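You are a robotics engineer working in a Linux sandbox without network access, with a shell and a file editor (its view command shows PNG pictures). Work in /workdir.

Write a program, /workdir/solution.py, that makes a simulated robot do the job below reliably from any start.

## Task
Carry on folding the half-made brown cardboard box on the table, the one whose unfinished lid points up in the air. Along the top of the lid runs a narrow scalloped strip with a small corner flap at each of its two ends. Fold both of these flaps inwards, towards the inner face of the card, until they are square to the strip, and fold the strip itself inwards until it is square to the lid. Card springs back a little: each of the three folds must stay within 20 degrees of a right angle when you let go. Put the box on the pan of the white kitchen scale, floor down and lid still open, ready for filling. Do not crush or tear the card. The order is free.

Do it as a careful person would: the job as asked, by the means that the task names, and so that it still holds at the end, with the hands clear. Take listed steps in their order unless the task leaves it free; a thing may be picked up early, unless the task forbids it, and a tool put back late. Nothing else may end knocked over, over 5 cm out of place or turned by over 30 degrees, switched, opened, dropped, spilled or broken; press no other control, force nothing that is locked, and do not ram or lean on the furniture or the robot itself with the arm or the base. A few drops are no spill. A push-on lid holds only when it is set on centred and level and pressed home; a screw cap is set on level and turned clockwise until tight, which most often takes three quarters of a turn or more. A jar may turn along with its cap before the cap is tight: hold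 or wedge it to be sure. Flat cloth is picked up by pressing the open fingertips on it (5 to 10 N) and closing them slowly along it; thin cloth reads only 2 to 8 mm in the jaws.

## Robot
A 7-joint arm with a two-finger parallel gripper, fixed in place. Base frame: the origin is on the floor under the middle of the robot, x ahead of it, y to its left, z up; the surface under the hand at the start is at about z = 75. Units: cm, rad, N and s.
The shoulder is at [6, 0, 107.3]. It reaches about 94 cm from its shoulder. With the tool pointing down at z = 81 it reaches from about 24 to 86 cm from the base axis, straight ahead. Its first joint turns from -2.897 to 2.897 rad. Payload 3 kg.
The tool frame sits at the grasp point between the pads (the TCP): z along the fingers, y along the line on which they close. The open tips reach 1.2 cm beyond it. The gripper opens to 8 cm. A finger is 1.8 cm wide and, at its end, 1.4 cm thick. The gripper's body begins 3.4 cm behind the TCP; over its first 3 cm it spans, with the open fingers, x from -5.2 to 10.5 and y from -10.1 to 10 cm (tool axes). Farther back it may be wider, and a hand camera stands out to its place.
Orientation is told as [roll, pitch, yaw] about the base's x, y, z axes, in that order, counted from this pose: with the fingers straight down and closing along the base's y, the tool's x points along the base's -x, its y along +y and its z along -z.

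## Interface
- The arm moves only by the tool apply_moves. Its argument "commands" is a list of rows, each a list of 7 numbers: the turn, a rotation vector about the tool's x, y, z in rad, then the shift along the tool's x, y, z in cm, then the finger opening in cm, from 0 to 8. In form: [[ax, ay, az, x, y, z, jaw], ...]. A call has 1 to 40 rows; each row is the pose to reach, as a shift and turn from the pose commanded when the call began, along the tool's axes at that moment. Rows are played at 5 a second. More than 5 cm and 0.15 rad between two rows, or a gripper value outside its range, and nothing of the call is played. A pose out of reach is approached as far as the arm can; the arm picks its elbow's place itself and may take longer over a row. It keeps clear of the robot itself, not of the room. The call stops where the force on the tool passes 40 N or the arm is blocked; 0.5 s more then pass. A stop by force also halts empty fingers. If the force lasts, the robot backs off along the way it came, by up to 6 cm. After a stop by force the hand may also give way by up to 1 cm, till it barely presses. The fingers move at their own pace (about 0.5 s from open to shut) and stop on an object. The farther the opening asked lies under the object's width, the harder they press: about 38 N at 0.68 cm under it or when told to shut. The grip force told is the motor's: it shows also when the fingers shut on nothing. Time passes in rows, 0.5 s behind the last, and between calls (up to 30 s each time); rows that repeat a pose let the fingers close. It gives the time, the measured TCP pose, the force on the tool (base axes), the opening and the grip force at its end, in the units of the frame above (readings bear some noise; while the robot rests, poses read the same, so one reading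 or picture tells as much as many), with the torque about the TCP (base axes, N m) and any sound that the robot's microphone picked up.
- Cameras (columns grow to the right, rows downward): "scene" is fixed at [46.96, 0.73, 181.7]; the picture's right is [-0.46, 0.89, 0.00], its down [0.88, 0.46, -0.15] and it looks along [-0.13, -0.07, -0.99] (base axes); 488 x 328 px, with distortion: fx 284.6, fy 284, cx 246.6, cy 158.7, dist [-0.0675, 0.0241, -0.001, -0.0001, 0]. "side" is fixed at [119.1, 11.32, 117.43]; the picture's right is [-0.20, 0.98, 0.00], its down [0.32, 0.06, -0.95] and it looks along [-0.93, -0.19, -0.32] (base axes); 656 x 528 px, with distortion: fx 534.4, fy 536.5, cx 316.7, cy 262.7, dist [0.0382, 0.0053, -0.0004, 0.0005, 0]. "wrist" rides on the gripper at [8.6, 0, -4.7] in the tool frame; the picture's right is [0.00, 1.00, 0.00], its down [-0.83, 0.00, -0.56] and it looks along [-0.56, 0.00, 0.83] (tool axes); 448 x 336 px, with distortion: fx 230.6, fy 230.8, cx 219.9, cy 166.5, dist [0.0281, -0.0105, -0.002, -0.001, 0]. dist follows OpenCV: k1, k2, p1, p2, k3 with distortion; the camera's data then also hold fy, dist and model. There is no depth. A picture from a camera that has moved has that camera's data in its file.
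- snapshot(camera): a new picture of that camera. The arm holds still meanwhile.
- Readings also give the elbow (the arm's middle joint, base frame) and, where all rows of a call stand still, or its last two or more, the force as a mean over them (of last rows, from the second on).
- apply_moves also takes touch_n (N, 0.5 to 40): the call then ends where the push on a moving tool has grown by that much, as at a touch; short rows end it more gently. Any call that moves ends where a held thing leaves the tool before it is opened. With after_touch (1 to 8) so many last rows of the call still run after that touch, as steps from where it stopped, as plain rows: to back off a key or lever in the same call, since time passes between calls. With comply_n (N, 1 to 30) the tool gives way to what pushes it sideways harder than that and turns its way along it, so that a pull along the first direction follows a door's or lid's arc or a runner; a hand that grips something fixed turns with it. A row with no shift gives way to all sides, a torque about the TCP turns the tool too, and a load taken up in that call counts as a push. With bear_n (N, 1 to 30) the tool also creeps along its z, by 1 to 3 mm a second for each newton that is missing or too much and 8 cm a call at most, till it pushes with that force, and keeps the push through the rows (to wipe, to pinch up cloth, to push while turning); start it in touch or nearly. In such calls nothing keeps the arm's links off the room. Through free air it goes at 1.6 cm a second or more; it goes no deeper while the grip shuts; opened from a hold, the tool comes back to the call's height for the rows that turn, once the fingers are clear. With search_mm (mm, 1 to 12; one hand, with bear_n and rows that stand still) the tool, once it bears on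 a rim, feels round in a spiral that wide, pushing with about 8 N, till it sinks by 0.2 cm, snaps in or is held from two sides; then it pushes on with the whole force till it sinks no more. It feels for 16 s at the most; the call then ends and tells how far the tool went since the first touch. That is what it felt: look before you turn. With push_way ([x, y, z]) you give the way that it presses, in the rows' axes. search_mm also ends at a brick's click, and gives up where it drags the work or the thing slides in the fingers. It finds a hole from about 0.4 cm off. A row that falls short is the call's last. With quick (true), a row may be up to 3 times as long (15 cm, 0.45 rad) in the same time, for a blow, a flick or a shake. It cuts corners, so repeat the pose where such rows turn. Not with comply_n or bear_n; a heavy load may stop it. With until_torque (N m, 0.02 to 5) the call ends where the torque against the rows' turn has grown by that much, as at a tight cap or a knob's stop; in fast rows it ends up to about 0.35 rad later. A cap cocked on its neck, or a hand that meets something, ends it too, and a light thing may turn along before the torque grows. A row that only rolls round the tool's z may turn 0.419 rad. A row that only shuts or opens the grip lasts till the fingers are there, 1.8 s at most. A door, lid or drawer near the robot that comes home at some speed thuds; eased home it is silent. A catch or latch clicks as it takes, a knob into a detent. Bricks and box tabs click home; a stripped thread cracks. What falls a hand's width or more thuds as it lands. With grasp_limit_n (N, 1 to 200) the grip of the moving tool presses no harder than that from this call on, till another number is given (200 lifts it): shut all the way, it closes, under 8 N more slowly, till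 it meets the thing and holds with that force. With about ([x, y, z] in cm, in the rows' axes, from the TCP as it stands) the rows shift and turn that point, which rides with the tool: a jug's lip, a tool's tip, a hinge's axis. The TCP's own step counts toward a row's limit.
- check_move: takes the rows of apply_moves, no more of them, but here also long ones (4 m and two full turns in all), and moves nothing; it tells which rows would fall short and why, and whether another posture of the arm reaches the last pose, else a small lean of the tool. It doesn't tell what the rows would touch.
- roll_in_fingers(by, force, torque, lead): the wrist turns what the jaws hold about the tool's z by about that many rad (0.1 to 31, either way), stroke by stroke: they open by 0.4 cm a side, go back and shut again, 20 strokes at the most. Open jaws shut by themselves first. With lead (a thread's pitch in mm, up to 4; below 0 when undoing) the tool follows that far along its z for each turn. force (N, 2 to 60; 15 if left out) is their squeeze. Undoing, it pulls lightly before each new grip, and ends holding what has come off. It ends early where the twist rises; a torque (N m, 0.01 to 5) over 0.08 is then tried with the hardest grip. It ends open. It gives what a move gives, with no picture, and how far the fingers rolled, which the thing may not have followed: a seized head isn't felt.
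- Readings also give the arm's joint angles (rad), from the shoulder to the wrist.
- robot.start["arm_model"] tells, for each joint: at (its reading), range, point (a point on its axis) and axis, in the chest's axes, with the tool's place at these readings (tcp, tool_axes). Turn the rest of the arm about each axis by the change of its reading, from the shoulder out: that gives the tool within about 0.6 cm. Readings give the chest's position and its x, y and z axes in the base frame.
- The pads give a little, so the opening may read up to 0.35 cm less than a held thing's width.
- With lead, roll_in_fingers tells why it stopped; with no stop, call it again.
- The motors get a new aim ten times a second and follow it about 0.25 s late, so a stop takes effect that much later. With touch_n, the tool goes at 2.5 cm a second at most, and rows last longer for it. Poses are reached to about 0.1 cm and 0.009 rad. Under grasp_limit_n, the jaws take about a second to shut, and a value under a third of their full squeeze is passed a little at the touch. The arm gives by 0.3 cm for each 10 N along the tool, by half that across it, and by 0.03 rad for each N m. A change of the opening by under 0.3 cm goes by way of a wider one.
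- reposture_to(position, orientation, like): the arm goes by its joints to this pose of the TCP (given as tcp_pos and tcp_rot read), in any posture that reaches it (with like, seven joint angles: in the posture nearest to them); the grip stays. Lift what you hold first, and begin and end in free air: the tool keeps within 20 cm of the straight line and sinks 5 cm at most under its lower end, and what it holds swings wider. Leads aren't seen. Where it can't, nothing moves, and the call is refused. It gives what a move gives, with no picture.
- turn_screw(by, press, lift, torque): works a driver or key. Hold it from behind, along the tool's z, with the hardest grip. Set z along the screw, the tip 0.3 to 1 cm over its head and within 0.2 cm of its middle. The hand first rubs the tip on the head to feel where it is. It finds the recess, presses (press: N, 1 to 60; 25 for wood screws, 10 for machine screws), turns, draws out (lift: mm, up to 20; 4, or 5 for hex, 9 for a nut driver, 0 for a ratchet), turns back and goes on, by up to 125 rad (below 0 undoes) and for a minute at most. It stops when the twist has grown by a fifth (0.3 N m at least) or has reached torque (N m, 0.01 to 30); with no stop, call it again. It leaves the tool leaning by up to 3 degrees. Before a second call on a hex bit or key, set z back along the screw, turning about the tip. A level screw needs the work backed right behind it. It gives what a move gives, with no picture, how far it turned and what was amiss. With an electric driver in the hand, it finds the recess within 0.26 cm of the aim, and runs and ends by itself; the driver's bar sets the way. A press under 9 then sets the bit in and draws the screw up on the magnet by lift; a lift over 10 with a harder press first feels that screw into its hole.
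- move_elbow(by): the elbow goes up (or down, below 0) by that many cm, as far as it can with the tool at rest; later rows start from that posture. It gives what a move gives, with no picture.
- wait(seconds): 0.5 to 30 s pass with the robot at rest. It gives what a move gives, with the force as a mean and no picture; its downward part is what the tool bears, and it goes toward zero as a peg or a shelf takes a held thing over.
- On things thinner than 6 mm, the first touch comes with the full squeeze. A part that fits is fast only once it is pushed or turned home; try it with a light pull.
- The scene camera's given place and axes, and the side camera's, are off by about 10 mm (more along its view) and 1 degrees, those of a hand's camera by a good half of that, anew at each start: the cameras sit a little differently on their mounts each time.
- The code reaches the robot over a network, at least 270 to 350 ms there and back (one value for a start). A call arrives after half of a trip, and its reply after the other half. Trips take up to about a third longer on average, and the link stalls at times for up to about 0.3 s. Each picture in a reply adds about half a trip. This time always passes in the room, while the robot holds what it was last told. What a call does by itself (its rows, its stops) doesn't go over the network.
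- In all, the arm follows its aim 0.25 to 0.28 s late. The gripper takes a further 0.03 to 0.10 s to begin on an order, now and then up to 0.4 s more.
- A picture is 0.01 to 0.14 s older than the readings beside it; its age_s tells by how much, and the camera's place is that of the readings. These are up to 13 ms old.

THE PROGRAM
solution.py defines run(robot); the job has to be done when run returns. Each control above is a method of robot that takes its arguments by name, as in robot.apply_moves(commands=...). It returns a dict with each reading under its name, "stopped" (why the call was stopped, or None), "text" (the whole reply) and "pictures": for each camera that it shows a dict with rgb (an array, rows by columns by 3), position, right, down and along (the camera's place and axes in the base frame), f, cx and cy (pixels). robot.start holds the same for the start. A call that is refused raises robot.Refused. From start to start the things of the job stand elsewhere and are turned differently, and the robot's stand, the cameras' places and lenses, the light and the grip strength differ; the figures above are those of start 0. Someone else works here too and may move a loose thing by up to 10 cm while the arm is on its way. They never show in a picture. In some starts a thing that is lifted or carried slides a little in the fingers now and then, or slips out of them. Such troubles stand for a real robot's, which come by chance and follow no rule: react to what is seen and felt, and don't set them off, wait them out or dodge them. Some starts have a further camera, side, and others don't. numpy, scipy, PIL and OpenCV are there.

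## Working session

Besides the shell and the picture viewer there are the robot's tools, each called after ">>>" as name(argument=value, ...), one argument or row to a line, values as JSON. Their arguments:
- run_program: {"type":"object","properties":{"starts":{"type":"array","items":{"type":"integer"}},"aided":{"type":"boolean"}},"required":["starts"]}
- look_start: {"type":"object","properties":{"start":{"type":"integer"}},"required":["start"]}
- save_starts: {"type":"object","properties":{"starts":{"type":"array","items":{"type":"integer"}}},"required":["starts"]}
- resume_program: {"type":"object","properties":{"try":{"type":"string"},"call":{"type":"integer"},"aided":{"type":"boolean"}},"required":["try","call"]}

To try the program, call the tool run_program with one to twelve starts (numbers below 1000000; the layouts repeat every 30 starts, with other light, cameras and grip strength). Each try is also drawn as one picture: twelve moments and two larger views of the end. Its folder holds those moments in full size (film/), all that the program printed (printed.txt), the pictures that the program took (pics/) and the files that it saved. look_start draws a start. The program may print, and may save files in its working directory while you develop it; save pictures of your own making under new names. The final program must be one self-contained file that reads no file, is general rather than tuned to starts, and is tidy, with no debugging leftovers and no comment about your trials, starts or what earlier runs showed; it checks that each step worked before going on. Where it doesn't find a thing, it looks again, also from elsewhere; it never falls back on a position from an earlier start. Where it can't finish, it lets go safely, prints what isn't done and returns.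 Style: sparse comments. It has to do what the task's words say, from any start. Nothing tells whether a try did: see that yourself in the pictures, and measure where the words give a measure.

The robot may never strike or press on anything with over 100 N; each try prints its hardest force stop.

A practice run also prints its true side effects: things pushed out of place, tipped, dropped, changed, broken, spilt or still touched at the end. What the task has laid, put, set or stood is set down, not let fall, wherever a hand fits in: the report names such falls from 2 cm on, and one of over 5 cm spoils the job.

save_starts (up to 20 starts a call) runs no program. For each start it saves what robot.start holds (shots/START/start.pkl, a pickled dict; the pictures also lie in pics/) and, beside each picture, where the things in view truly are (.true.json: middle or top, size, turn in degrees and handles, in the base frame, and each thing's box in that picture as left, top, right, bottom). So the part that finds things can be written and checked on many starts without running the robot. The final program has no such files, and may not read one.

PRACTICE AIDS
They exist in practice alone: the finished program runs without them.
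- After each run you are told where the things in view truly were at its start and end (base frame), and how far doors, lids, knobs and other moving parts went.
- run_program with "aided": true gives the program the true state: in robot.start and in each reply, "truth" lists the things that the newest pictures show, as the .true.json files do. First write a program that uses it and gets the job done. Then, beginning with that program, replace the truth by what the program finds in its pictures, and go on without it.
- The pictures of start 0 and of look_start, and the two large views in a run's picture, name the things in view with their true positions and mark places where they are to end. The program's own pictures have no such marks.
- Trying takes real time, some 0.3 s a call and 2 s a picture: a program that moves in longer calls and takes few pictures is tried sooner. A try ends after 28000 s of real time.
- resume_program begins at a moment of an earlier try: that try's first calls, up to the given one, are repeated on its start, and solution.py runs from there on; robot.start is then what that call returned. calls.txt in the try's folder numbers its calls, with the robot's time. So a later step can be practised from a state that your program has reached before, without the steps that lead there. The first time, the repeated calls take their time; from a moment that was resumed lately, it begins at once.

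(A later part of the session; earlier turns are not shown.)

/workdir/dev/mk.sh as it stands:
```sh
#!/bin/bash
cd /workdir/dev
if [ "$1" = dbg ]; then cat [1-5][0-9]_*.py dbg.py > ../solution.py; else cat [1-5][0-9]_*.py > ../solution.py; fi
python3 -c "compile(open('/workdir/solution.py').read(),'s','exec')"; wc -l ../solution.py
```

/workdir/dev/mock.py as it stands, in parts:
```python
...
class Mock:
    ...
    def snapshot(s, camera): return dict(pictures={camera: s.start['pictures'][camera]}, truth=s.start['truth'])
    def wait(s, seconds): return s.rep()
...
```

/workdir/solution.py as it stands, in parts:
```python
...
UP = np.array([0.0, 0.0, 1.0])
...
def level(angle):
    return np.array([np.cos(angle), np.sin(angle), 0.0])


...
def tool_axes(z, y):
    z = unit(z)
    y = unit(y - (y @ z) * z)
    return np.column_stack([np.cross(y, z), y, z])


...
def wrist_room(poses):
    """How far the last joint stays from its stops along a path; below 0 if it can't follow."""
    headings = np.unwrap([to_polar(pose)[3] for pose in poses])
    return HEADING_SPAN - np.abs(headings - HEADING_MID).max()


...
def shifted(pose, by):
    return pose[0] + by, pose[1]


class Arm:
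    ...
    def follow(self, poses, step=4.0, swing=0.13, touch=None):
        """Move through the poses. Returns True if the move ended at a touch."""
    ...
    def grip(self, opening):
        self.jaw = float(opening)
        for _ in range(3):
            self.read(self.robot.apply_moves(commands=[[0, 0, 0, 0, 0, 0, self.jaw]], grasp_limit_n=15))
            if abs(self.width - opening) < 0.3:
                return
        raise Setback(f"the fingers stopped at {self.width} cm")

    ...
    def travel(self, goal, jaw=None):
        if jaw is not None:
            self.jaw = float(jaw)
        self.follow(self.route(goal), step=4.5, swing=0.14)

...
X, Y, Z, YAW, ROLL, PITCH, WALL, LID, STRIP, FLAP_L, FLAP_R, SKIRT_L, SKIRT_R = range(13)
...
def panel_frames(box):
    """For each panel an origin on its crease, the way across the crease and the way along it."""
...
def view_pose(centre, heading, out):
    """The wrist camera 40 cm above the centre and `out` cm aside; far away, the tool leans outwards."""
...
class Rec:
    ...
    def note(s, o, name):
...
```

>>> resume_program(
  try="013_start7",
  call=13,
  aided=true,
)

```text
start 7: the program ran to its end; ended at 51 s after 8 calls; force stops 0; side effects: none; picture: runs/014_start7/film.png
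truly, at the start (base frame, cm): right lid corner flap middle [28.5, 35.1, 95.9], turned to 10.0 degrees (shut 90.0, open 0.0); left lid corner flap middle [30.1, 14.5, 95.9], turned to 10.0 degrees (shut 90.0, open 0.0); front lid skirt middle [28.9, 24.8, 96.0], turned to 30.0 degrees (shut 90.0, open 0.0); half-folded box middle [38.1, 25.5, 75.0], turned 5.0 degrees; kitchen scale pan top [47.2, 54.3, 76.8], turned -45.0 degrees; lid right locking tongue middle [27.8, 35.4, 92.1], turned to -0.0 degrees (shut 11.0, open 0.0); lid left locking tongue middle [29.5, 14.2, 92.1], turned to -0.0 degrees (shut 11.0, open 0.0); lid panel middle [29.5, 24.8, 87.9], turned to -0.0 degrees (shut 90.0, open 0.0); right lid skirt middle [28.7, 35.3, 87.5], turned to -0.0 degrees (shut 90.0, open 0.0); left lid skirt middle [30.4, 14.3, 87.5], turned to -0.0 degrees (shut 90.0, open 0.0); front right locking tongue middle [41.0, 33.2, 79.6], turned to 25.0 degrees (shut 25.0, open 0.0); front left locking tongue middle [42.2, 18.4, 79.6], turned to 25.0 degrees (shut 25.0, open 0.0); front wall middle [44.1, 26.0, 78.5], turned to 90.0 degrees (shut 90.0, open 0.0); back right locking tongue middle [34.0, 33.2, 79.4], turned to -0.0 degrees (shut 25.0, open 0.0); front right corner flap middle [40.5, 33.6, 78.5], turned to 90.0 degrees (shut 90.0, open 0.0); front left corner flap middle [41.8, 18.0, 78.5], turned to 90.0 degrees (shut 90.0, open 0.0)
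truly, at the end (base frame, cm): right lid corner flap middle [9.8, 31.6, 77.0], turned to 91.6 degrees (shut 90.0, open 0.0); left lid corner flap middle [10.8, 13.2, 75.3], turned to 9.5 degrees (shut 90.0, open 0.0); front lid skirt middle [9.8, 23.5, 75.0], turned to 25.7 degrees (shut 90.0, open 0.0); half-folded box middle [36.9, 25.9, 75.1], turned 5.0 degrees; kitchen scale pan top [47.2, 54.3, 76.8], turned -45.0 degrees; back right locking tongue middle [32.7, 33.5, 79.5], turned to 0.0 degrees (shut 25.0, open 0.0); front right locking tongue middle [39.7, 33.6, 79.6], turned to 25.0 degrees (shut 25.0, open 0.0); right wall middle [36.2, 33.9, 78.4], turned to 90.0 degrees (shut 90.0, open 0.0); front right corner flap middle [39.3, 34.0, 78.6], turned to 90.0 degrees (shut 90.0, open 0.0); back right corner flap middle [27.1, 32.7, 77.9], turned to 93.0 degrees (shut 90.0, open 0.0); front wall middle [42.9, 26.4, 78.5], turned to 90.0 degrees (shut 90.0, open 0.0); back left locking tongue middle [34.2, 17.6, 79.4], turned to -0.0 degrees (shut 25.0, open 0.0); front left locking tongue middle [41.1, 18.8, 79.6], turned to 25.0 degrees (shut 25.0, open 0.0); back wall middle [27.5, 25.0, 75.2], turned to 2.2 degrees (shut 90.0, open 0.0); left wall middle [37.6, 17.9, 78.3], turned to 90.0 degrees (shut 90.0, open 0.0); front left corner flap middle [40.7, 18.4, 78.5], turned to 90.0 degrees (shut 90.0, open 0.0)
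truly, parts that move: right lid corner flap turns from 90 (shut) to 0 (open) degrees: 10 at the start, 10 to 92 on the way, 91.6 at the end; left lid corner flap turns from 90 (shut) to 0 (open) degrees: 10 at the start, 9.5 to 10.1 on the way, 9.5 at the end; front lid skirt turns from 90 (shut) to 0 (open) degrees: 30 at the start, 25.7 to 30 on the way, 25.7 at the end; lid right locking tongue turns from 11 (shut) to 0 (open) degrees: -0 at the start, -0 to -0 on the way, -0 at the end; lid left locking tongue turns from 11 (shut) to 0 (open) degrees: -0 at the start, -0 to -0 on the way, -0 at the end; lid panel turns from 90 (shut) to 0 (open) degrees: -0 at the start, -5.3 to -0 on the way, -5.3 at the end; right lid skirt turns from 90 (shut) to 0 (open) degrees: -0 at the start, -0.1 to -0 on the way, -0.1 at the end; left lid skirt turns from 90 (shut) to 0 (open) degrees: -0 at the start, -0 to -0 on the way, -0 at the end
after fold [37.2 26.  75.2] [ 7.  -8.6 -0.2 26.1 10.1 91.9] tilt 1 [75.0, 75.3] F [-0.3, -0.8, -0.2] w 0.05 tcp [31.2  33.28 96.38]
{'right lid corner flap': ([30.3, 33.2, 95.8], [28.2, 33.0, 96.4], [-0.3, -0.03, -0.95]), 'left lid corner flap': ([30.7, 14.7, 96.2], [30.1, 16.7, 96.3], [0.3, 0.03, 0.95]), 'front lid skirt': ([29.1, 24.9, 96.3], [28.5, 24.8, 94.3], [-0.11, 0.99, 0.01]), 'lid panel': ([29.3, 25.0, 88.2], [30.2, 25.1, 82.1], [-0.11, 0.99, 0.01]), 'back wall': ([30.7, 25.2, 78.7], [31.2, 25.3, 75.2], [-0.11, 0.99, 0.01])}
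open [37.1 26.  75.1] [  6.  -13.   -0.1  26.1  10.1  92. ] tilt 0 [75.0, 75.1] F [0.9, 0.5, 0.3] w 0.54 tcp [31.21 33.28 96.38]
open [37.1 26.  75.1] [  6.  -19.   -1.4  26.2  10.1  91.9] tilt 0 [75.0, 75.1] F [-0.2, 0.0, -0.4] w 1.03 tcp [31.21 33.28 96.38]
open [37.  25.9 75.1] [  6.  -23.9  -4.5  26.3  10.1  91.8] tilt 0 [75.0, 75.1] F [-0.5, 0.5, -0.6] w 1.52 tcp [31.21 33.28 96.38]
open [37.  25.9 75.1] [  5.  -29.2  -5.3  26.3  10.1  91.7] tilt 0 [75.0, 75.1] F [-0.5, -0.7, -0.8] w 2.03 tcp [31.21 33.28 96.38]
open [36.9 25.9 75.1] [  5.  -87.8  -5.3  25.7   9.5  91.6] tilt 0 [75.0, 75.1] F [-1.0, -0.6, -0.2] w 3.01 tcp [31.21 33.28 96.38]
out [36.9 25.9 75.1] [  5.  -87.8  -5.3  25.7   9.5  91.6] tilt 0 [75.0, 75.1] F [0.0, -0.5, -0.5] w 3.01 tcp [ 32.74  33.37 101.18]
```

```bash
cd /workdir/dev && cat > exp.py <<'E'

def run(robot):
    r = Rec(robot); arm = Arm(r)
    def ang(): return np.degrees(r.box()[6:9]).round(1)
    box = r.box(); pose = view_pose(box[:3] - 4 * level(box[YAW]), 0.8, 14); arm.travel(pose, jaw=0); r.r.snapshot(camera='side'); r.note(r.r.snapshot(camera='wrist'), ''); box = r.box()
    print('start', ang(), 'back wall' in r.T); r.wait(seconds=30); print('waited', ang())
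    ex = level(box[YAW]); o, across, along = panel_frames(box)['strip']; p = o + 3.0 * across + 1.2 * UP
    R = max((tool_axes(-UP, f * along) for f in (1, -1)), key=lambda R: wrist_room([(p, R)]))
    WAY = -1
    home = (p - WAY * 2.5 * ex, R)
    arm.travel(shifted(home, 6 * UP)); arm.follow([home], step=2)
    for d in (1, 2, 3, 4, 5, 6):
        arm.follow([(p + WAY * (d - .9) * ex, R)], step=.3); a = ang()
        arm.follow([home], step=.3); b = ang(); r.wait(seconds=5)
        print(d, 'pushed', a, 'left', b, 'later', ang(), r.box()[:3])
        if ang()[0] < -50: break
E
./mk.sh dbg; cat exp.py >> ../solution.py
```

```text
1025 ../solution.py
```

>>> run_program(
  starts=[7,37,3],
  aided=true,
)

```text
start 7: the program ran to its end; ended at 126 s after 24 calls; force stops 0; side effects: none; picture: runs/015_start7/film.png
truly, at the start (base frame, cm): right lid corner flap middle [28.5, 35.1, 95.9], turned to 10.0 degrees (shut 90.0, open 0.0); left lid corner flap middle [30.1, 14.5, 95.9], turned to 10.0 degrees (shut 90.0, open 0.0); front lid skirt middle [28.9, 24.8, 96.0], turned to 30.0 degrees (shut 90.0, open 0.0); half-folded box middle [38.1, 25.5, 75.0], turned 5.0 degrees; kitchen scale pan top [47.2, 54.3, 76.8], turned -45.0 degrees; lid right locking tongue middle [27.8, 35.4, 92.1], turned to -0.0 degrees (shut 11.0, open 0.0); lid left locking tongue middle [29.5, 14.2, 92.1], turned to -0.0 degrees (shut 11.0, open 0.0); lid panel middle [29.5, 24.8, 87.9], turned to -0.0 degrees (shut 90.0, open 0.0); right lid skirt middle [28.7, 35.3, 87.5], turned to -0.0 degrees (shut 90.0, open 0.0); left lid skirt middle [30.4, 14.3, 87.5], turned to -0.0 degrees (shut 90.0, open 0.0); front right locking tongue middle [41.0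, 33.2, 79.6], turned to 25.0 degrees (shut 25.0, open 0.0); front left locking tongue middle [42.2, 18.4, 79.6], turned to 25.0 degrees (shut 25.0, open 0.0); front wall middle [44.1, 26.0, 78.5], turned to 90.0 degrees (shut 90.0, open 0.0); back right locking tongue middle [34.0, 33.2, 79.4], turned to -0.0 degrees (shut 25.0, open 0.0); front right corner flap middle [40.5, 33.6, 78.5], turned to 90.0 degrees (shut 90.0, open 0.0); front left corner flap middle [41.8, 18.0, 78.5], turned to 90.0 degrees (shut 90.0, open 0.0)
truly, at the end (base frame, cm): right lid corner flap middle [23.3, 34.7, 94.5], turned to 10.0 degrees (shut 90.0, open 0.0); left lid corner flap middle [25.0, 14.1, 94.5], turned to 10.0 degrees (shut 90.0, open 0.0); front lid skirt middle [23.8, 24.4, 94.5], turned to 29.1 degrees (shut 90.0, open 0.0); half-folded box middle [38.1, 25.5, 75.0], turned 5.0 degrees; kitchen scale pan top [47.2, 54.3, 76.8], turned -45.0 degrees; lid panel middle [26.6, 24.6, 86.9], turned to -6.1 degrees (shut 90.0, open 0.0); lid left locking tongue middle [25.5, 13.8, 90.7], turned to -0.0 degrees (shut 11.0, open 0.0); lid right locking tongue middle [23.7, 35.0, 90.7], turned to -0.0 degrees (shut 11.0, open 0.0); left lid skirt middle [27.7, 14.1, 86.5], turned to -0.0 degrees (shut 90.0, open 0.0); right lid skirt middle [26.0, 35.1, 86.5], turned to -0.0 degrees (shut 90.0, open 0.0); back wall middle [30.8, 24.9, 78.3], turned to 67.9 degrees (shut 90.0, open 0.0); back left corner flap middle [34.0, 17.5, 79.1], turned to 93.0 degrees (shut 90.0, open 0.0); back right locking tongue middle [34.0, 33.2, 79.4], turned to -0.0 degrees (shut 25.0, open 0.0); back right corner flap middle [32.7, 32.8, 79.1], turned to 93.0 degrees (shut 90.0, open 0.0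); left wall middle [38.8, 17.6, 78.3], turned to 90.0 degrees (shut 90.0, open 0.0); front left locking tongue middle [42.2, 18.4, 79.6], turned to 25.0 degrees (shut 25.0, open 0.0)
truly, parts that move: right lid corner flap turns from 90 (shut) to 0 (open) degrees: 10 at the start, 10 to 10 on the way, 10 at the end; left lid corner flap turns from 90 (shut) to 0 (open) degrees: 10 at the start, 10 to 10 on the way, 10 at the end; front lid skirt turns from 90 (shut) to 0 (open) degrees: 30 at the start, 28.9 to 30 on the way, 29.1 at the end; lid right locking tongue turns from 11 (shut) to 0 (open) degrees: -0 at the start, -0 to -0 on the way, -0 at the end; lid left locking tongue turns from 11 (shut) to 0 (open) degrees: -0 at the start, -0 to -0 on the way, -0 at the end; lid panel turns from 90 (shut) to 0 (open) degrees: -0 at the start, -6.1 to -0 on the way, -6.1 at the end; right lid skirt turns from 90 (shut) to 0 (open) degrees: -0 at the start, -0 to -0 on the way, -0 at the end; left lid skirt turns from 90 (shut) to 0 (open) degrees: -0 at the start, -0 to -0 on the way, -0 at the end
start [-11.7  -0.   30. ] True
waited [-11.7  -0.   30. ]
1 pushed [-14.8  -1.1  30. ] left [-14.9  -1.1  30. ] later [-14.9  -1.1  30. ] [38.1 25.5 75. ]
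2 pushed [-16.2  -2.6  30. ] left [-16.2  -2.6  30. ] later [-16.2  -2.6  30. ] [38.1 25.5 75. ]
3 pushed [-17.8  -3.4  30. ] left [-17.9  -3.4  30. ] later [-17.9  -3.4  30. ] [38.1 25.5 75. ]
4 pushed [-19.6  -4.9  29.7] left [-19.7  -4.9  29.7] later [-19.7  -4.9  29.7] [38.1 25.5 75. ]
5 pushed [-21.2  -6.   28.9] left [-21.2  -6.   28.9] later [-21.2  -6.   28.9] [38.1 25.5 75. ]
6 pushed [-22.1  -6.1  29.1] left [-22.1  -6.1  29.1] later [-22.1  -6.1  29.1] [38.1 25.5 75. ]

start 37: the program ran to its end; ended at 129 s after 24 calls; force stops 0; side effects: none; picture: runs/015_start37/film.png
truly, at the start (base frame, cm): right lid corner flap middle [28.5, 35.1, 95.9], turned to 10.0 degrees (shut 90.0, open 0.0); left lid corner flap middle [30.1, 14.5, 95.9], turned to 10.0 degrees (shut 90.0, open 0.0); front lid skirt middle [28.9, 24.8, 96.0], turned to 30.0 degrees (shut 90.0, open 0.0); half-folded box middle [38.1, 25.5, 75.0], turned 5.0 degrees; kitchen scale pan top [47.2, 54.3, 76.8], turned -45.0 degrees; lid right locking tongue middle [27.8, 35.4, 92.1], turned to -0.0 degrees (shut 11.0, open 0.0); right lid skirt middle [28.7, 35.3, 87.5], turned to -0.0 degrees (shut 90.0, open 0.0); lid panel middle [29.5, 24.8, 87.9], turned to -0.0 degrees (shut 90.0, open 0.0); lid left locking tongue middle [29.5, 14.2, 92.1], turned to -0.0 degrees (shut 11.0, open 0.0)
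truly, at the end (base frame, cm): right lid corner flap middle [23.8, 34.7, 94.6], turned to 10.0 degrees (shut 90.0, open 0.0); left lid corner flap middle [25.5, 14.1, 94.6], turned to 10.0 degrees (shut 90.0, open 0.0); front lid skirt middle [24.3, 24.4, 94.6], turned to 36.2 degrees (shut 90.0, open 0.0); half-folded box middle [38.1, 25.5, 75.0], turned 5.0 degrees; kitchen scale pan top [47.2, 54.3, 76.8], turned -45.0 degrees; lid panel middle [26.7, 24.6, 87.0], turned to -5.9 degrees (shut 90.0, open 0.0); lid left locking tongue middle [25.6, 13.8, 90.8], turned to -0.0 degrees (shut 11.0, open 0.0); lid right locking tongue middle [23.9, 35.0, 90.8], turned to -0.0 degrees (shut 11.0, open 0.0); left lid skirt middle [27.8, 14.1, 86.6], turned to -0.0 degrees (shut 90.0, open 0.0); right lid skirt middle [26.1, 35.1, 86.6], turned to -0.0 degrees (shut 90.0, open 0.0); back wall middle [30.8, 24.9, 78.3], turned to 68.6 degrees (shut 90.0, open 0.0); back left corner flap middle [34.0, 17.5, 79.1], turned to 93.0 degrees (shut 90.0, open 0.0); back right locking tongue middle [33.9, 33.2, 79.4], turned to -0.0 degrees (shut 25.0, open 0.0); back right corner flap middle [32.7, 32.8, 79.1], turned to 93.0 degrees (shut 90.0, open 0.0); left wall middle [38.7, 17.6, 78.3], turned to 90.0 degrees (shut 90.0, open 0.0); front left locking tongue middle [42.2, 18.4, 79.6], turned to 25.0 degrees (shut 25.0, open 0.0)
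truly, parts that move: right lid corner flap turns from 90 (shut) to 0 (open) degrees: 10 at the start, 10 to 10 on the way, 10 at the end; left lid corner flap turns from 90 (shut) to 0 (open) degrees: 10 at the start, 10 to 10 on the way, 10 at the end; front lid skirt turns from 90 (shut) to 0 (open) degrees: 30 at the start, 29.2 to 36.2 on the way, 36.2 at the end; lid right locking tongue turns from 11 (shut) to 0 (open) degrees: -0 at the start, -0 to -0 on the way, -0 at the end; right lid skirt turns from 90 (shut) to 0 (open) degrees: -0 at the start, -0 to -0 on the way, -0 at the end; lid panel turns from 90 (shut) to 0 (open) degrees: -0 at the start, -5.9 to -0 on the way, -5.9 at the end; lid left locking tongue turns from 11 (shut) to 0 (open) degrees: -0 at the start, -0 to -0 on the way, -0 at the end; left lid skirt turns from 90 (shut) to 0 (open) degrees: -0 at the start, -0 to -0 on the way, -0 at the end
start [-11.7  -0.   30. ] True
waited [-11.7  -0.   30. ]
1 pushed [-15.   -0.6  30. ] left [-15.1  -0.6  30. ] later [-15.1  -0.6  30. ] [38.1 25.5 75. ]
2 pushed [-16.8  -2.   30. ] left [-17.  -2.  30.] later [-17.  -2.  30.] [38.1 25.5 75. ]
3 pushed [-17.9  -3.7  29.8] left [-17.9  -3.7  29.8] later [-17.9  -3.7  29.8] [38.1 25.5 75. ]
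4 pushed [-19.5  -4.9  29.4] left [-19.5  -4.9  29.4] later [-19.5  -4.9  29.4] [38.1 25.5 75. ]
5 pushed [-21.   -5.9  29.2] left [-21.   -5.9  29.2] later [-21.   -5.9  29.2] [38.1 25.5 75. ]
6 pushed [-21.1  -5.9  29.3] left [-21.4  -5.9  36.2] later [-21.4  -5.9  36.2] [38.1 25.5 75. ]

start 3: the program ran to its end; ended at 126 s after 24 calls; force stops 0; side effects: none; picture: runs/015_start3/film.png
truly, at the start (base frame, cm): right lid corner flap middle [61.0, 16.2, 95.9], turned to 10.0 degrees (shut 90.0, open 0.0); left lid corner flap middle [51.7, 34.7, 95.9], turned to 10.0 degrees (shut 90.0, open 0.0); front lid skirt middle [56.7, 25.6, 96.0], turned to 30.0 degrees (shut 90.0, open 0.0); half-folded box middle [48.8, 21.6, 75.0], turned -153.0 degrees; kitchen scale pan top [42.8, 49.9, 76.8], turned -45.0 degrees; lid right locking tongue middle [61.8, 16.2, 92.2], turned to -0.0 degrees (shut 11.0, open 0.0); right lid skirt middle [60.9, 15.9, 87.5], turned to -0.0 degrees (shut 90.0, open 0.0); lid panel middle [56.3, 25.4, 88.0], turned to -0.0 degrees (shut 90.0, open 0.0); front right locking tongue middle [49.0, 13.4, 79.6], turned to 25.0 degrees (shut 25.0, open 0.0)
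truly, at the end (base frame, cm): right lid corner flap middle [65.8, 18.6, 94.6], turned to 10.0 degrees (shut 90.0, open 0.0); left lid corner flap middle [56.6, 37.1, 94.6], turned to 10.0 degrees (shut 90.0, open 0.0); front lid skirt middle [61.6, 28.0, 94.6], turned to 28.9 degrees (shut 90.0, open 0.0); half-folded box middle [48.8, 21.6, 75.0], turned -153.0 degrees; kitchen scale pan top [42.8, 49.9, 76.8], turned -45.0 degrees; lid panel middle [59.0, 26.8, 87.0], turned to -6.2 degrees (shut 90.0, open 0.0); lid left locking tongue middle [56.1, 37.2, 90.8], turned to -0.0 degrees (shut 11.0, open 0.0); lid right locking tongue middle [65.6, 18.2, 90.8], turned to -0.0 degrees (shut 11.0, open 0.0); left lid skirt middle [54.1, 36.1, 86.6], turned to -0.0 degrees (shut 90.0, open 0.0); right lid skirt middle [63.5, 17.3, 86.6], turned to -0.0 degrees (shut 90.0, open 0.0); back wall middle [55.3, 24.9, 78.3], turned to 68.4 degrees (shut 90.0, open 0.0); back left locking tongue middle [48.3, 30.4, 79.4], turned to 0.0 degrees (shut 25.0, open 0.0); back right locking tongue middle [55.5, 16.1, 79.4], turned to -0.0 degrees (shut 25.0, open 0.0); back left corner flap middle [49.6, 30.6, 79.1], turned to 93.0 degrees (shut 90.0, open 0.0); back right corner flap middle [56.5, 16.9, 79.1], turned to 93.0 degrees (shut 90.0, open 0.0); front left locking tongue middle [42.3, 26.7, 79.6], turned to 25.0 degrees (shut 25.0, open 0.0)
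truly, parts that move: right lid corner flap turns from 90 (shut) to 0 (open) degrees: 10 at the start, 10 to 10 on the way, 10 at the end; left lid corner flap turns from 90 (shut) to 0 (open) degrees: 10 at the start, 10 to 10 on the way, 10 at the end; front lid skirt turns from 90 (shut) to 0 (open) degrees: 30 at the start, 28.9 to 30 on the way, 28.9 at the end; lid right locking tongue turns from 11 (shut) to 0 (open) degrees: -0 at the start, -0 to -0 on the way, -0 at the end; right lid skirt turns from 90 (shut) to 0 (open) degrees: -0 at the start, -0 to -0 on the way, -0 at the end; lid panel turns from 90 (shut) to 0 (open) degrees: -0 at the start, -6.2 to -0 on the way, -6.2 at the end; front right locking tongue turns from 25 (shut) to 0 (open) degrees: 25 at the start, 25 to 25 on the way, 25 at the end; lid left locking tongue turns from 11 (shut) to 0 (open) degrees: -0 at the start, -0 to -0 on the way, -0 at the end
start [-10.5  -0.   30. ] True
waited [-10.5  -0.   30. ]
1 pushed [-13.7  -1.1  30. ] left [-13.7  -1.1  30. ] later [-13.7  -1.1  30. ] [48.8 21.6 75. ]
2 pushed [-15.4  -2.   30. ] left [-15.4  -2.   30. ] later [-15.4  -2.   30. ] [48.8 21.6 75. ]
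3 pushed [-17.7  -2.4  30. ] left [-17.7  -2.4  30. ] later [-17.7  -2.4  30. ] [48.8 21.6 75. ]
4 pushed [-19.   -3.7  30. ] left [-19.   -3.7  30. ] later [-19.   -3.7  30. ] [48.8 21.6 75. ]
5 pushed [-20.5  -5.7  29.4] left [-20.5  -5.7  29.4] later [-20.5  -5.7  29.4] [48.8 21.6 75. ]
6 pushed [-21.6  -6.2  28.9] left [-21.6  -6.2  28.9] later [-21.6  -6.2  28.9] [48.8 21.6 75. ]
```

```bash
cd /workdir/dev && cat > exp.py <<'E'

def run(robot):
    r = Rec(robot); arm = Arm(r); arm.jaw = 0.0
    def show(tag): print(tag, r.box()[:3], np.degrees(r.box()[[3, 6, 7, 8, 9, 10]]).round(1), 'tilt', r.T['half-folded box']['tilt'], r.T['half-folded box']['foot_top_z'], {k[:14]: v['now'] for k, v in r.T.items() if 'back' in k and 'wall' not in k or k in ('left wall', 'right wall')})
    show('after fold')
    for i in range(2): r.wait(seconds=2); show('held')
    arm.follow([shifted(arm.pose, -.5 * UP)], step=.15); show('lowered')
    for i in range(2): r.wait(seconds=2); show('held')
    arm.grip(3); show('open')
    for i in range(3): r.wait(seconds=1); show('free')
E
./mk.sh dbg; cat exp.py >> ../solution.py; ls ../runs/014_start7/pics
```

```text
1025 ../solution.py
019_side.json
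019_side.png
020_wrist.json
020_wrist.png
```

>>> resume_program(
  try="013_start7",
  call=13,
  aided=true,
)

```text
start 7: the program ran to its end; ended at 64 s after 9 calls; force stops 0; side effects: none; picture: runs/016_start7/film.png
truly, at the start (base frame, cm): right lid corner flap middle [28.5, 35.1, 95.9], turned to 10.0 degrees (shut 90.0, open 0.0); left lid corner flap middle [30.1, 14.5, 95.9], turned to 10.0 degrees (shut 90.0, open 0.0); front lid skirt middle [28.9, 24.8, 96.0], turned to 30.0 degrees (shut 90.0, open 0.0); half-folded box middle [38.1, 25.5, 75.0], turned 5.0 degrees; kitchen scale pan top [47.2, 54.3, 76.8], turned -45.0 degrees; lid right locking tongue middle [27.8, 35.4, 92.1], turned to -0.0 degrees (shut 11.0, open 0.0); lid left locking tongue middle [29.5, 14.2, 92.1], turned to -0.0 degrees (shut 11.0, open 0.0); lid panel middle [29.5, 24.8, 87.9], turned to -0.0 degrees (shut 90.0, open 0.0); right lid skirt middle [28.7, 35.3, 87.5], turned to -0.0 degrees (shut 90.0, open 0.0); left lid skirt middle [30.4, 14.3, 87.5], turned to -0.0 degrees (shut 90.0, open 0.0); front right locking tongue middle [41.0, 33.2, 79.6], turned to 25.0 degrees (shut 25.0, open 0.0); front left locking tongue middle [42.2, 18.4, 79.6], turned to 25.0 degrees (shut 25.0, open 0.0); front wall middle [44.1, 26.0, 78.5], turned to 90.0 degrees (shut 90.0, open 0.0); back right locking tongue middle [34.0, 33.2, 79.4], turned to -0.0 degrees (shut 25.0, open 0.0); front right corner flap middle [40.5, 33.6, 78.5], turned to 90.0 degrees (shut 90.0, open 0.0); front left corner flap middle [41.8, 18.0, 78.5], turned to 90.0 degrees (shut 90.0, open 0.0)
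truly, at the end (base frame, cm): right lid corner flap middle [10.7, 32.1, 77.3], turned to 90.1 degrees (shut 90.0, open 0.0); left lid corner flap middle [11.0, 13.6, 75.6], turned to 9.8 degrees (shut 90.0, open 0.0); front lid skirt middle [10.3, 23.9, 75.3], turned to 27.7 degrees (shut 90.0, open 0.0); half-folded box middle [37.5, 25.5, 75.0], turned 3.0 degrees; kitchen scale pan top [47.2, 54.3, 76.8], turned -45.0 degrees; back right locking tongue middle [33.5, 33.2, 79.5], turned to 0.0 degrees (shut 25.0, open 0.0); back right corner flap middle [27.9, 32.6, 77.9], turned to 93.0 degrees (shut 90.0, open 0.0); right wall middle [37.0, 33.4, 78.3], turned to 90.0 degrees (shut 90.0, open 0.0); front right locking tongue middle [40.6, 33.1, 79.6], turned to 25.0 degrees (shut 25.0, open 0.0); front right corner flap middle [40.1, 33.4, 78.5], turned to 90.0 degrees (shut 90.0, open 0.0); front wall middle [43.5, 25.8, 78.5], turned to 90.0 degrees (shut 90.0, open 0.0); back wall middle [28.0, 24.9, 75.2], turned to 2.4 degrees (shut 90.0, open 0.0); back left locking tongue middle [34.5, 17.3, 79.4], turned to -0.0 degrees (shut 25.0, open 0.0); back left corner flap middle [28.7, 17.2, 77.9], turned to 93.0 degrees (shut 90.0, open 0.0); front left locking tongue middle [41.4, 18.2, 79.6], turned to 25.0 degrees (shut 25.0, open 0.0); left wall middle [38.0, 17.5, 78.3], turned to 90.0 degrees (shut 90.0, open 0.0)
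truly, parts that move: right lid corner flap turns from 90 (shut) to 0 (open) degrees: 10 at the start, 10 to 92.1 on the way, 90.1 at the end; left lid corner flap turns from 90 (shut) to 0 (open) degrees: 10 at the start, 9.8 to 10 on the way, 9.8 at the end; front lid skirt turns from 90 (shut) to 0 (open) degrees: 30 at the start, 26 to 30 on the way, 27.7 at the end; lid right locking tongue turns from 11 (shut) to 0 (open) degrees: -0 at the start, -0 to -0 on the way, -0 at the end; lid left locking tongue turns from 11 (shut) to 0 (open) degrees: -0 at the start, -0 to -0 on the way, -0 at the end; lid panel turns from 90 (shut) to 0 (open) degrees: -0 at the start, -5.2 to 0.7 on the way, -5.2 at the end; right lid skirt turns from 90 (shut) to 0 (open) degrees: -0 at the start, -0.1 to 4.4 on the way, 4.4 at the end; left lid skirt turns from 90 (shut) to 0 (open) degrees: -0 at the start, -0.1 to -0 on the way, -0.1 at the end
after fold [37.2 26.  75.2] [ 7.  -8.6 -0.2 26.1 10.  91.9] tilt 1 [75.0, 75.3] {'back right loc': 0.0, 'back right cor': 93.0, 'right wall': 90.0, 'back left corn': 93.0}
held [37.2 26.  75.2] [ 7.  -8.6 -0.1 26.  10.  92.1] tilt 1 [75.0, 75.3] {'back right loc': 0.0, 'back right cor': 93.0, 'right wall': 90.0, 'back left corn': 93.0}
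held [37.2 26.  75.2] [ 7.  -8.6 -0.1 26.  10.  92.1] tilt 1 [75.0, 75.3] {'back right loc': 0.0, 'back right cor': 93.0, 'right wall': 90.0, 'back left corn': 93.0}
lowered [37.4 25.5 75.1] [ 5.  -9.8  0.2 28.  10.  89.9] tilt 0 [75.0, 75.1] {'back right loc': 0.0, 'back right cor': 93.0, 'right wall': 90.0, 'back left corn': 93.0}
held [37.5 25.5 75.1] [  4.  -10.3   0.4  28.5  10.   89.9] tilt 0 [75.0, 75.1] {'back right loc': 0.0, 'back right cor': 93.0, 'right wall': 90.0, 'back left corn': 93.0}
held [37.6 25.6 75.1] [  5.  -10.8   0.7  29.   10.   90. ] tilt 0 [75.0, 75.1] {'back right loc': 0.0, 'back right cor': 93.0, 'right wall': 90.0, 'back left corn': 93.0}
open [37.6 25.6 75.1] [  4.  -18.3  -0.8  29.2  10.   90.1] tilt 0 [75.0, 75.1] {'back right loc': 0.0, 'back right cor': 93.0, 'right wall': 90.0, 'back left corn': 93.0}
free [37.5 25.5 75.1] [  4.  -26.2  -5.2  29.2  10.   90.1] tilt 0 [75.0, 75.1] {'back right loc': 0.0, 'back right cor': 93.0, 'right wall': 90.0, 'back left corn': 93.0}
free [37.5 25.5 75. ] [  3.  -87.6  -5.2  27.7  10.   90.1] tilt 0 [75.0, 75.1] {'back right loc': 0.0, 'back right cor': 93.0, 'right wall': 90.0, 'back left corn': 93.0, 'left wall': 90.0}
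free [37.5 25.5 75. ] [  3.  -87.6  -5.2  27.7  10.   90.1] tilt 0 [75.0, 75.1] {'back right loc': 0.0, 'back right cor': 93.0, 'right wall': 90.0, 'back left corn': 93.0, 'left wall': 90.0}
```

```bash
cd /workdir; ls; ls dev; cat dev/mk.sh; wc -l dev/[1-5][0-9]_*.py; cat dev/10_base.py dev/20_arm.py
```

```text
dev
geo.py
pics
runs
shots
solution.py
start0
summ.py
10_base.py
20_arm.py
25_view.py
30_box.py
35_fit.py
40_scale.py
45_plan.py
50_job.py
collect.py
dbg.py
exp.py
ld.py
mk.sh
mock.py
old
t1.py
t10.py
t11.py
t2.py
t3.py
t4.py
t5.py
t6.py
t7.py
t8.py
t9.py
#!/bin/bash
cd /workdir/dev
if [ "$1" = dbg ]; then cat [1-5][0-9]_*.py dbg.py > ../solution.py; else cat [1-5][0-9]_*.py > ../solution.py; fi
python3 -c "compile(open('/workdir/solution.py').read(),'s','exec')"; wc -l ../solution.py
   43 dev/10_base.py
  140 dev/20_arm.py
   51 dev/25_view.py
  121 dev/30_box.py
  200 dev/35_fit.py
   79 dev/40_scale.py
   70 dev/45_plan.py
  259 dev/50_job.py
  963 total
"""Fold the corner flaps and the top strip of the box's lid, then set the box on the kitchen scale.

Units are cm and rad. The box frame has its origin in the middle of the floor, x towards the
front wall and z up; the lid rises from the back wall.
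"""
import cv2
import numpy as np
from scipy import ndimage
from scipy.spatial.transform import Rotation

TABLE = 75.0
UP = np.array([0.0, 0.0, 1.0])
deg = np.radians


class Setback(Exception):
    """A step went wrong; the hand is to get clear and the scene is to be looked at anew."""


def turn(vector):
    return Rotation.from_rotvec(np.asarray(vector, float)).as_matrix()


def rotvec(matrix):
    return Rotation.from_matrix(matrix).as_rotvec()


def unit(v):
    return np.asarray(v, float) / np.linalg.norm(v)


def wrap(angle):
    return (angle + np.pi) % (2 * np.pi) - np.pi


def level(angle):
    return np.array([np.cos(angle), np.sin(angle), 0.0])


def bearing(v):
    return np.arctan2(v[1], v[0])


# ---------------------------------------------------------------- the arm

TOOL_DOWN = np.diag([-1.0, 1.0, -1.0])
SHOULDER = np.array([6.0, 0.0, 107.3])
HEADING_MID, HEADING_SPAN = 0.785, 2.862
FULL_STRETCH = 71.5
CLEAR = TABLE + 31.0


def tool_axes(z, y):
    z = unit(z)
    y = unit(y - (y @ z) * z)
    return np.column_stack([np.cross(y, z), y, z])


def to_polar(pose):
    """Radius, bearing, height, heading within the last joint's range, and tilt."""
    p, R = pose
    axis = np.cross(-UP, R[:, 2])
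    tilt = axis * np.arccos(np.clip(-R[2, 2], -1, 1)) / max(np.linalg.norm(axis), 1e-9)
    way = p - SHOULDER
    yaw = bearing((turn(-tilt) @ R @ TOOL_DOWN)[:, 0])
    heading = wrap(yaw - bearing(way) - HEADING_MID) + HEADING_MID
    return np.array([np.hypot(way[0], way[1]), bearing(way), p[2], heading, tilt[0], tilt[1]])


def from_polar(v):
    p = SHOULDER * [1, 1, 0] + v[0] * level(v[1]) + v[2] * UP
    return p, turn([v[4], v[5], 0]) @ turn((v[1] + v[3]) * UP) @ TOOL_DOWN


def wrist_room(poses):
    """How far the last joint stays from its stops along a path; below 0 if it can't follow."""
    headings = np.unwrap([to_polar(pose)[3] for pose in poses])
    return HEADING_SPAN - np.abs(headings - HEADING_MID).max()


def stretch(pose):
    """Distance from the shoulder to the arm's wrist."""
    p, R = pose
    way = p - 20.7 * R[:, 2] - SHOULDER
    along = way @ R[:, 2]
    return np.hypot(along, np.linalg.norm(way - along * R[:, 2]) - 8.8)


def within_reach(pose):
    polar = to_polar(pose)
    polar[0] = max(polar[0], 26.0)
    while stretch(from_polar(polar)) > FULL_STRETCH - 1.5:
        polar[0] -= 0.5
    return from_polar(polar)


def shifted(pose, by):
    return pose[0] + by, pose[1]


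class Arm:
    def __init__(self, robot):
        self.robot = robot
        self.read(robot.start)
        self.jaw = float(np.clip(self.width, 0, 8))

    def read(self, reply):
        self.pose = (np.array(reply["tcp_pos"], float),
                     Rotation.from_euler("xyz", reply["tcp_rot"]).as_matrix() @ TOOL_DOWN)
        self.width = reply["grip_width"]

    def row(self, pose):
        p, R = self.pose
        return [*map(float, rotvec(R.T @ pose[1])), *map(float, R.T @ (pose[0] - p)), self.jaw]

    def follow(self, poses, step=4.0, swing=0.13, touch=None):
        """Move through the poses. Returns True if the move ended at a touch."""
        todo, (p, R) = [], self.pose
        for q, Q in poses:
            w = rotvec(R.T @ Q)
            n = max(1, int(np.ceil(max(np.linalg.norm(q - p) / step, np.linalg.norm(w) / swing))))
            todo += [(p + (q - p) * i / n, R @ turn(w * i / n)) for i in range(1, n + 1)]
            p, R = q, Q
        while todo:
            rows = []
            while todo and len(rows) < 40 and (not rows or np.linalg.norm(rows[-1][:3]) < 2.8):
                last = todo.pop(0)
                rows.append(self.row(last))
            try:
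                reply = self.robot.apply_moves(commands=rows, **({"touch_n": touch} if touch else {}))
            except self.robot.Refused as refusal:
                raise Setback(f"a move was refused: {refusal}")
            self.read(reply)
            if reply["stopped"] and touch and "force" in reply["stopped"]:
                return True
            if reply["stopped"]:
                raise Setback(f"a move was stopped: {reply['stopped']}")
            if np.linalg.norm(self.pose[0] - last[0]) > 1.0 or np.linalg.norm(self.row(last)[:3]) > 0.08:
                raise Setback("a move fell short")
        return False

    def grip(self, opening):
        self.jaw = float(opening)
        for _ in range(3):
            self.read(self.robot.apply_moves(commands=[[0, 0, 0, 0, 0, 0, self.jaw]], grasp_limit_n=15))
            if abs(self.width - opening) < 0.3:
                return
        raise Setback(f"the fingers stopped at {self.width} cm")

    def route(self, goal):
        """Poses that lead to the goal above everything on the table."""
        a, b = to_polar(self.pose), to_polar(goal)
        a[2], b[2] = max(a[2], CLEAR), max(b[2], CLEAR)
        n = int(np.ceil(max(abs(b[3] - a[3]), 2 * abs(b[1] - a[1]), 0.1) / 0.5))
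        poses = [within_reach(from_polar(a + (b - a) * i / n)) for i in range(n + 1)]
        return poses[int(self.pose[0][2] >= CLEAR):n + int(goal[0][2] < CLEAR)] + [goal]

    def travel(self, goal, jaw=None):
        if jaw is not None:
            self.jaw = float(jaw)
        self.follow(self.route(goal), step=4.5, swing=0.14)

    def reaches(self, poses):
        rows, before = [self.row(pose) for pose in poses], np.zeros(3)
        for row in rows:
            # Turns of more than half a circle must not flip to the short way round.
            w = np.array(row[:3])
            before = min(w, w - 2 * np.pi * unit(w + 1e-9), key=lambda option: np.linalg.norm(option - before))
            row[:3] = map(float, before)
        try:
            return "fall short" not in self.robot.check_move(commands=rows)["text"]
        except self.robot.Refused:
            return False



    def choose(self, paths):
        """The first of the paths that the arm can follow, or None."""
        for path in paths:
            if wrist_room(path) > 0.15 and max(map(stretch, path)) < FULL_STRETCH + 1:
                if self.reaches(self.route(path[0]) + path[1:-1:1 + len(path) // 16] + path[-1:]):
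                    return path
        return None
```

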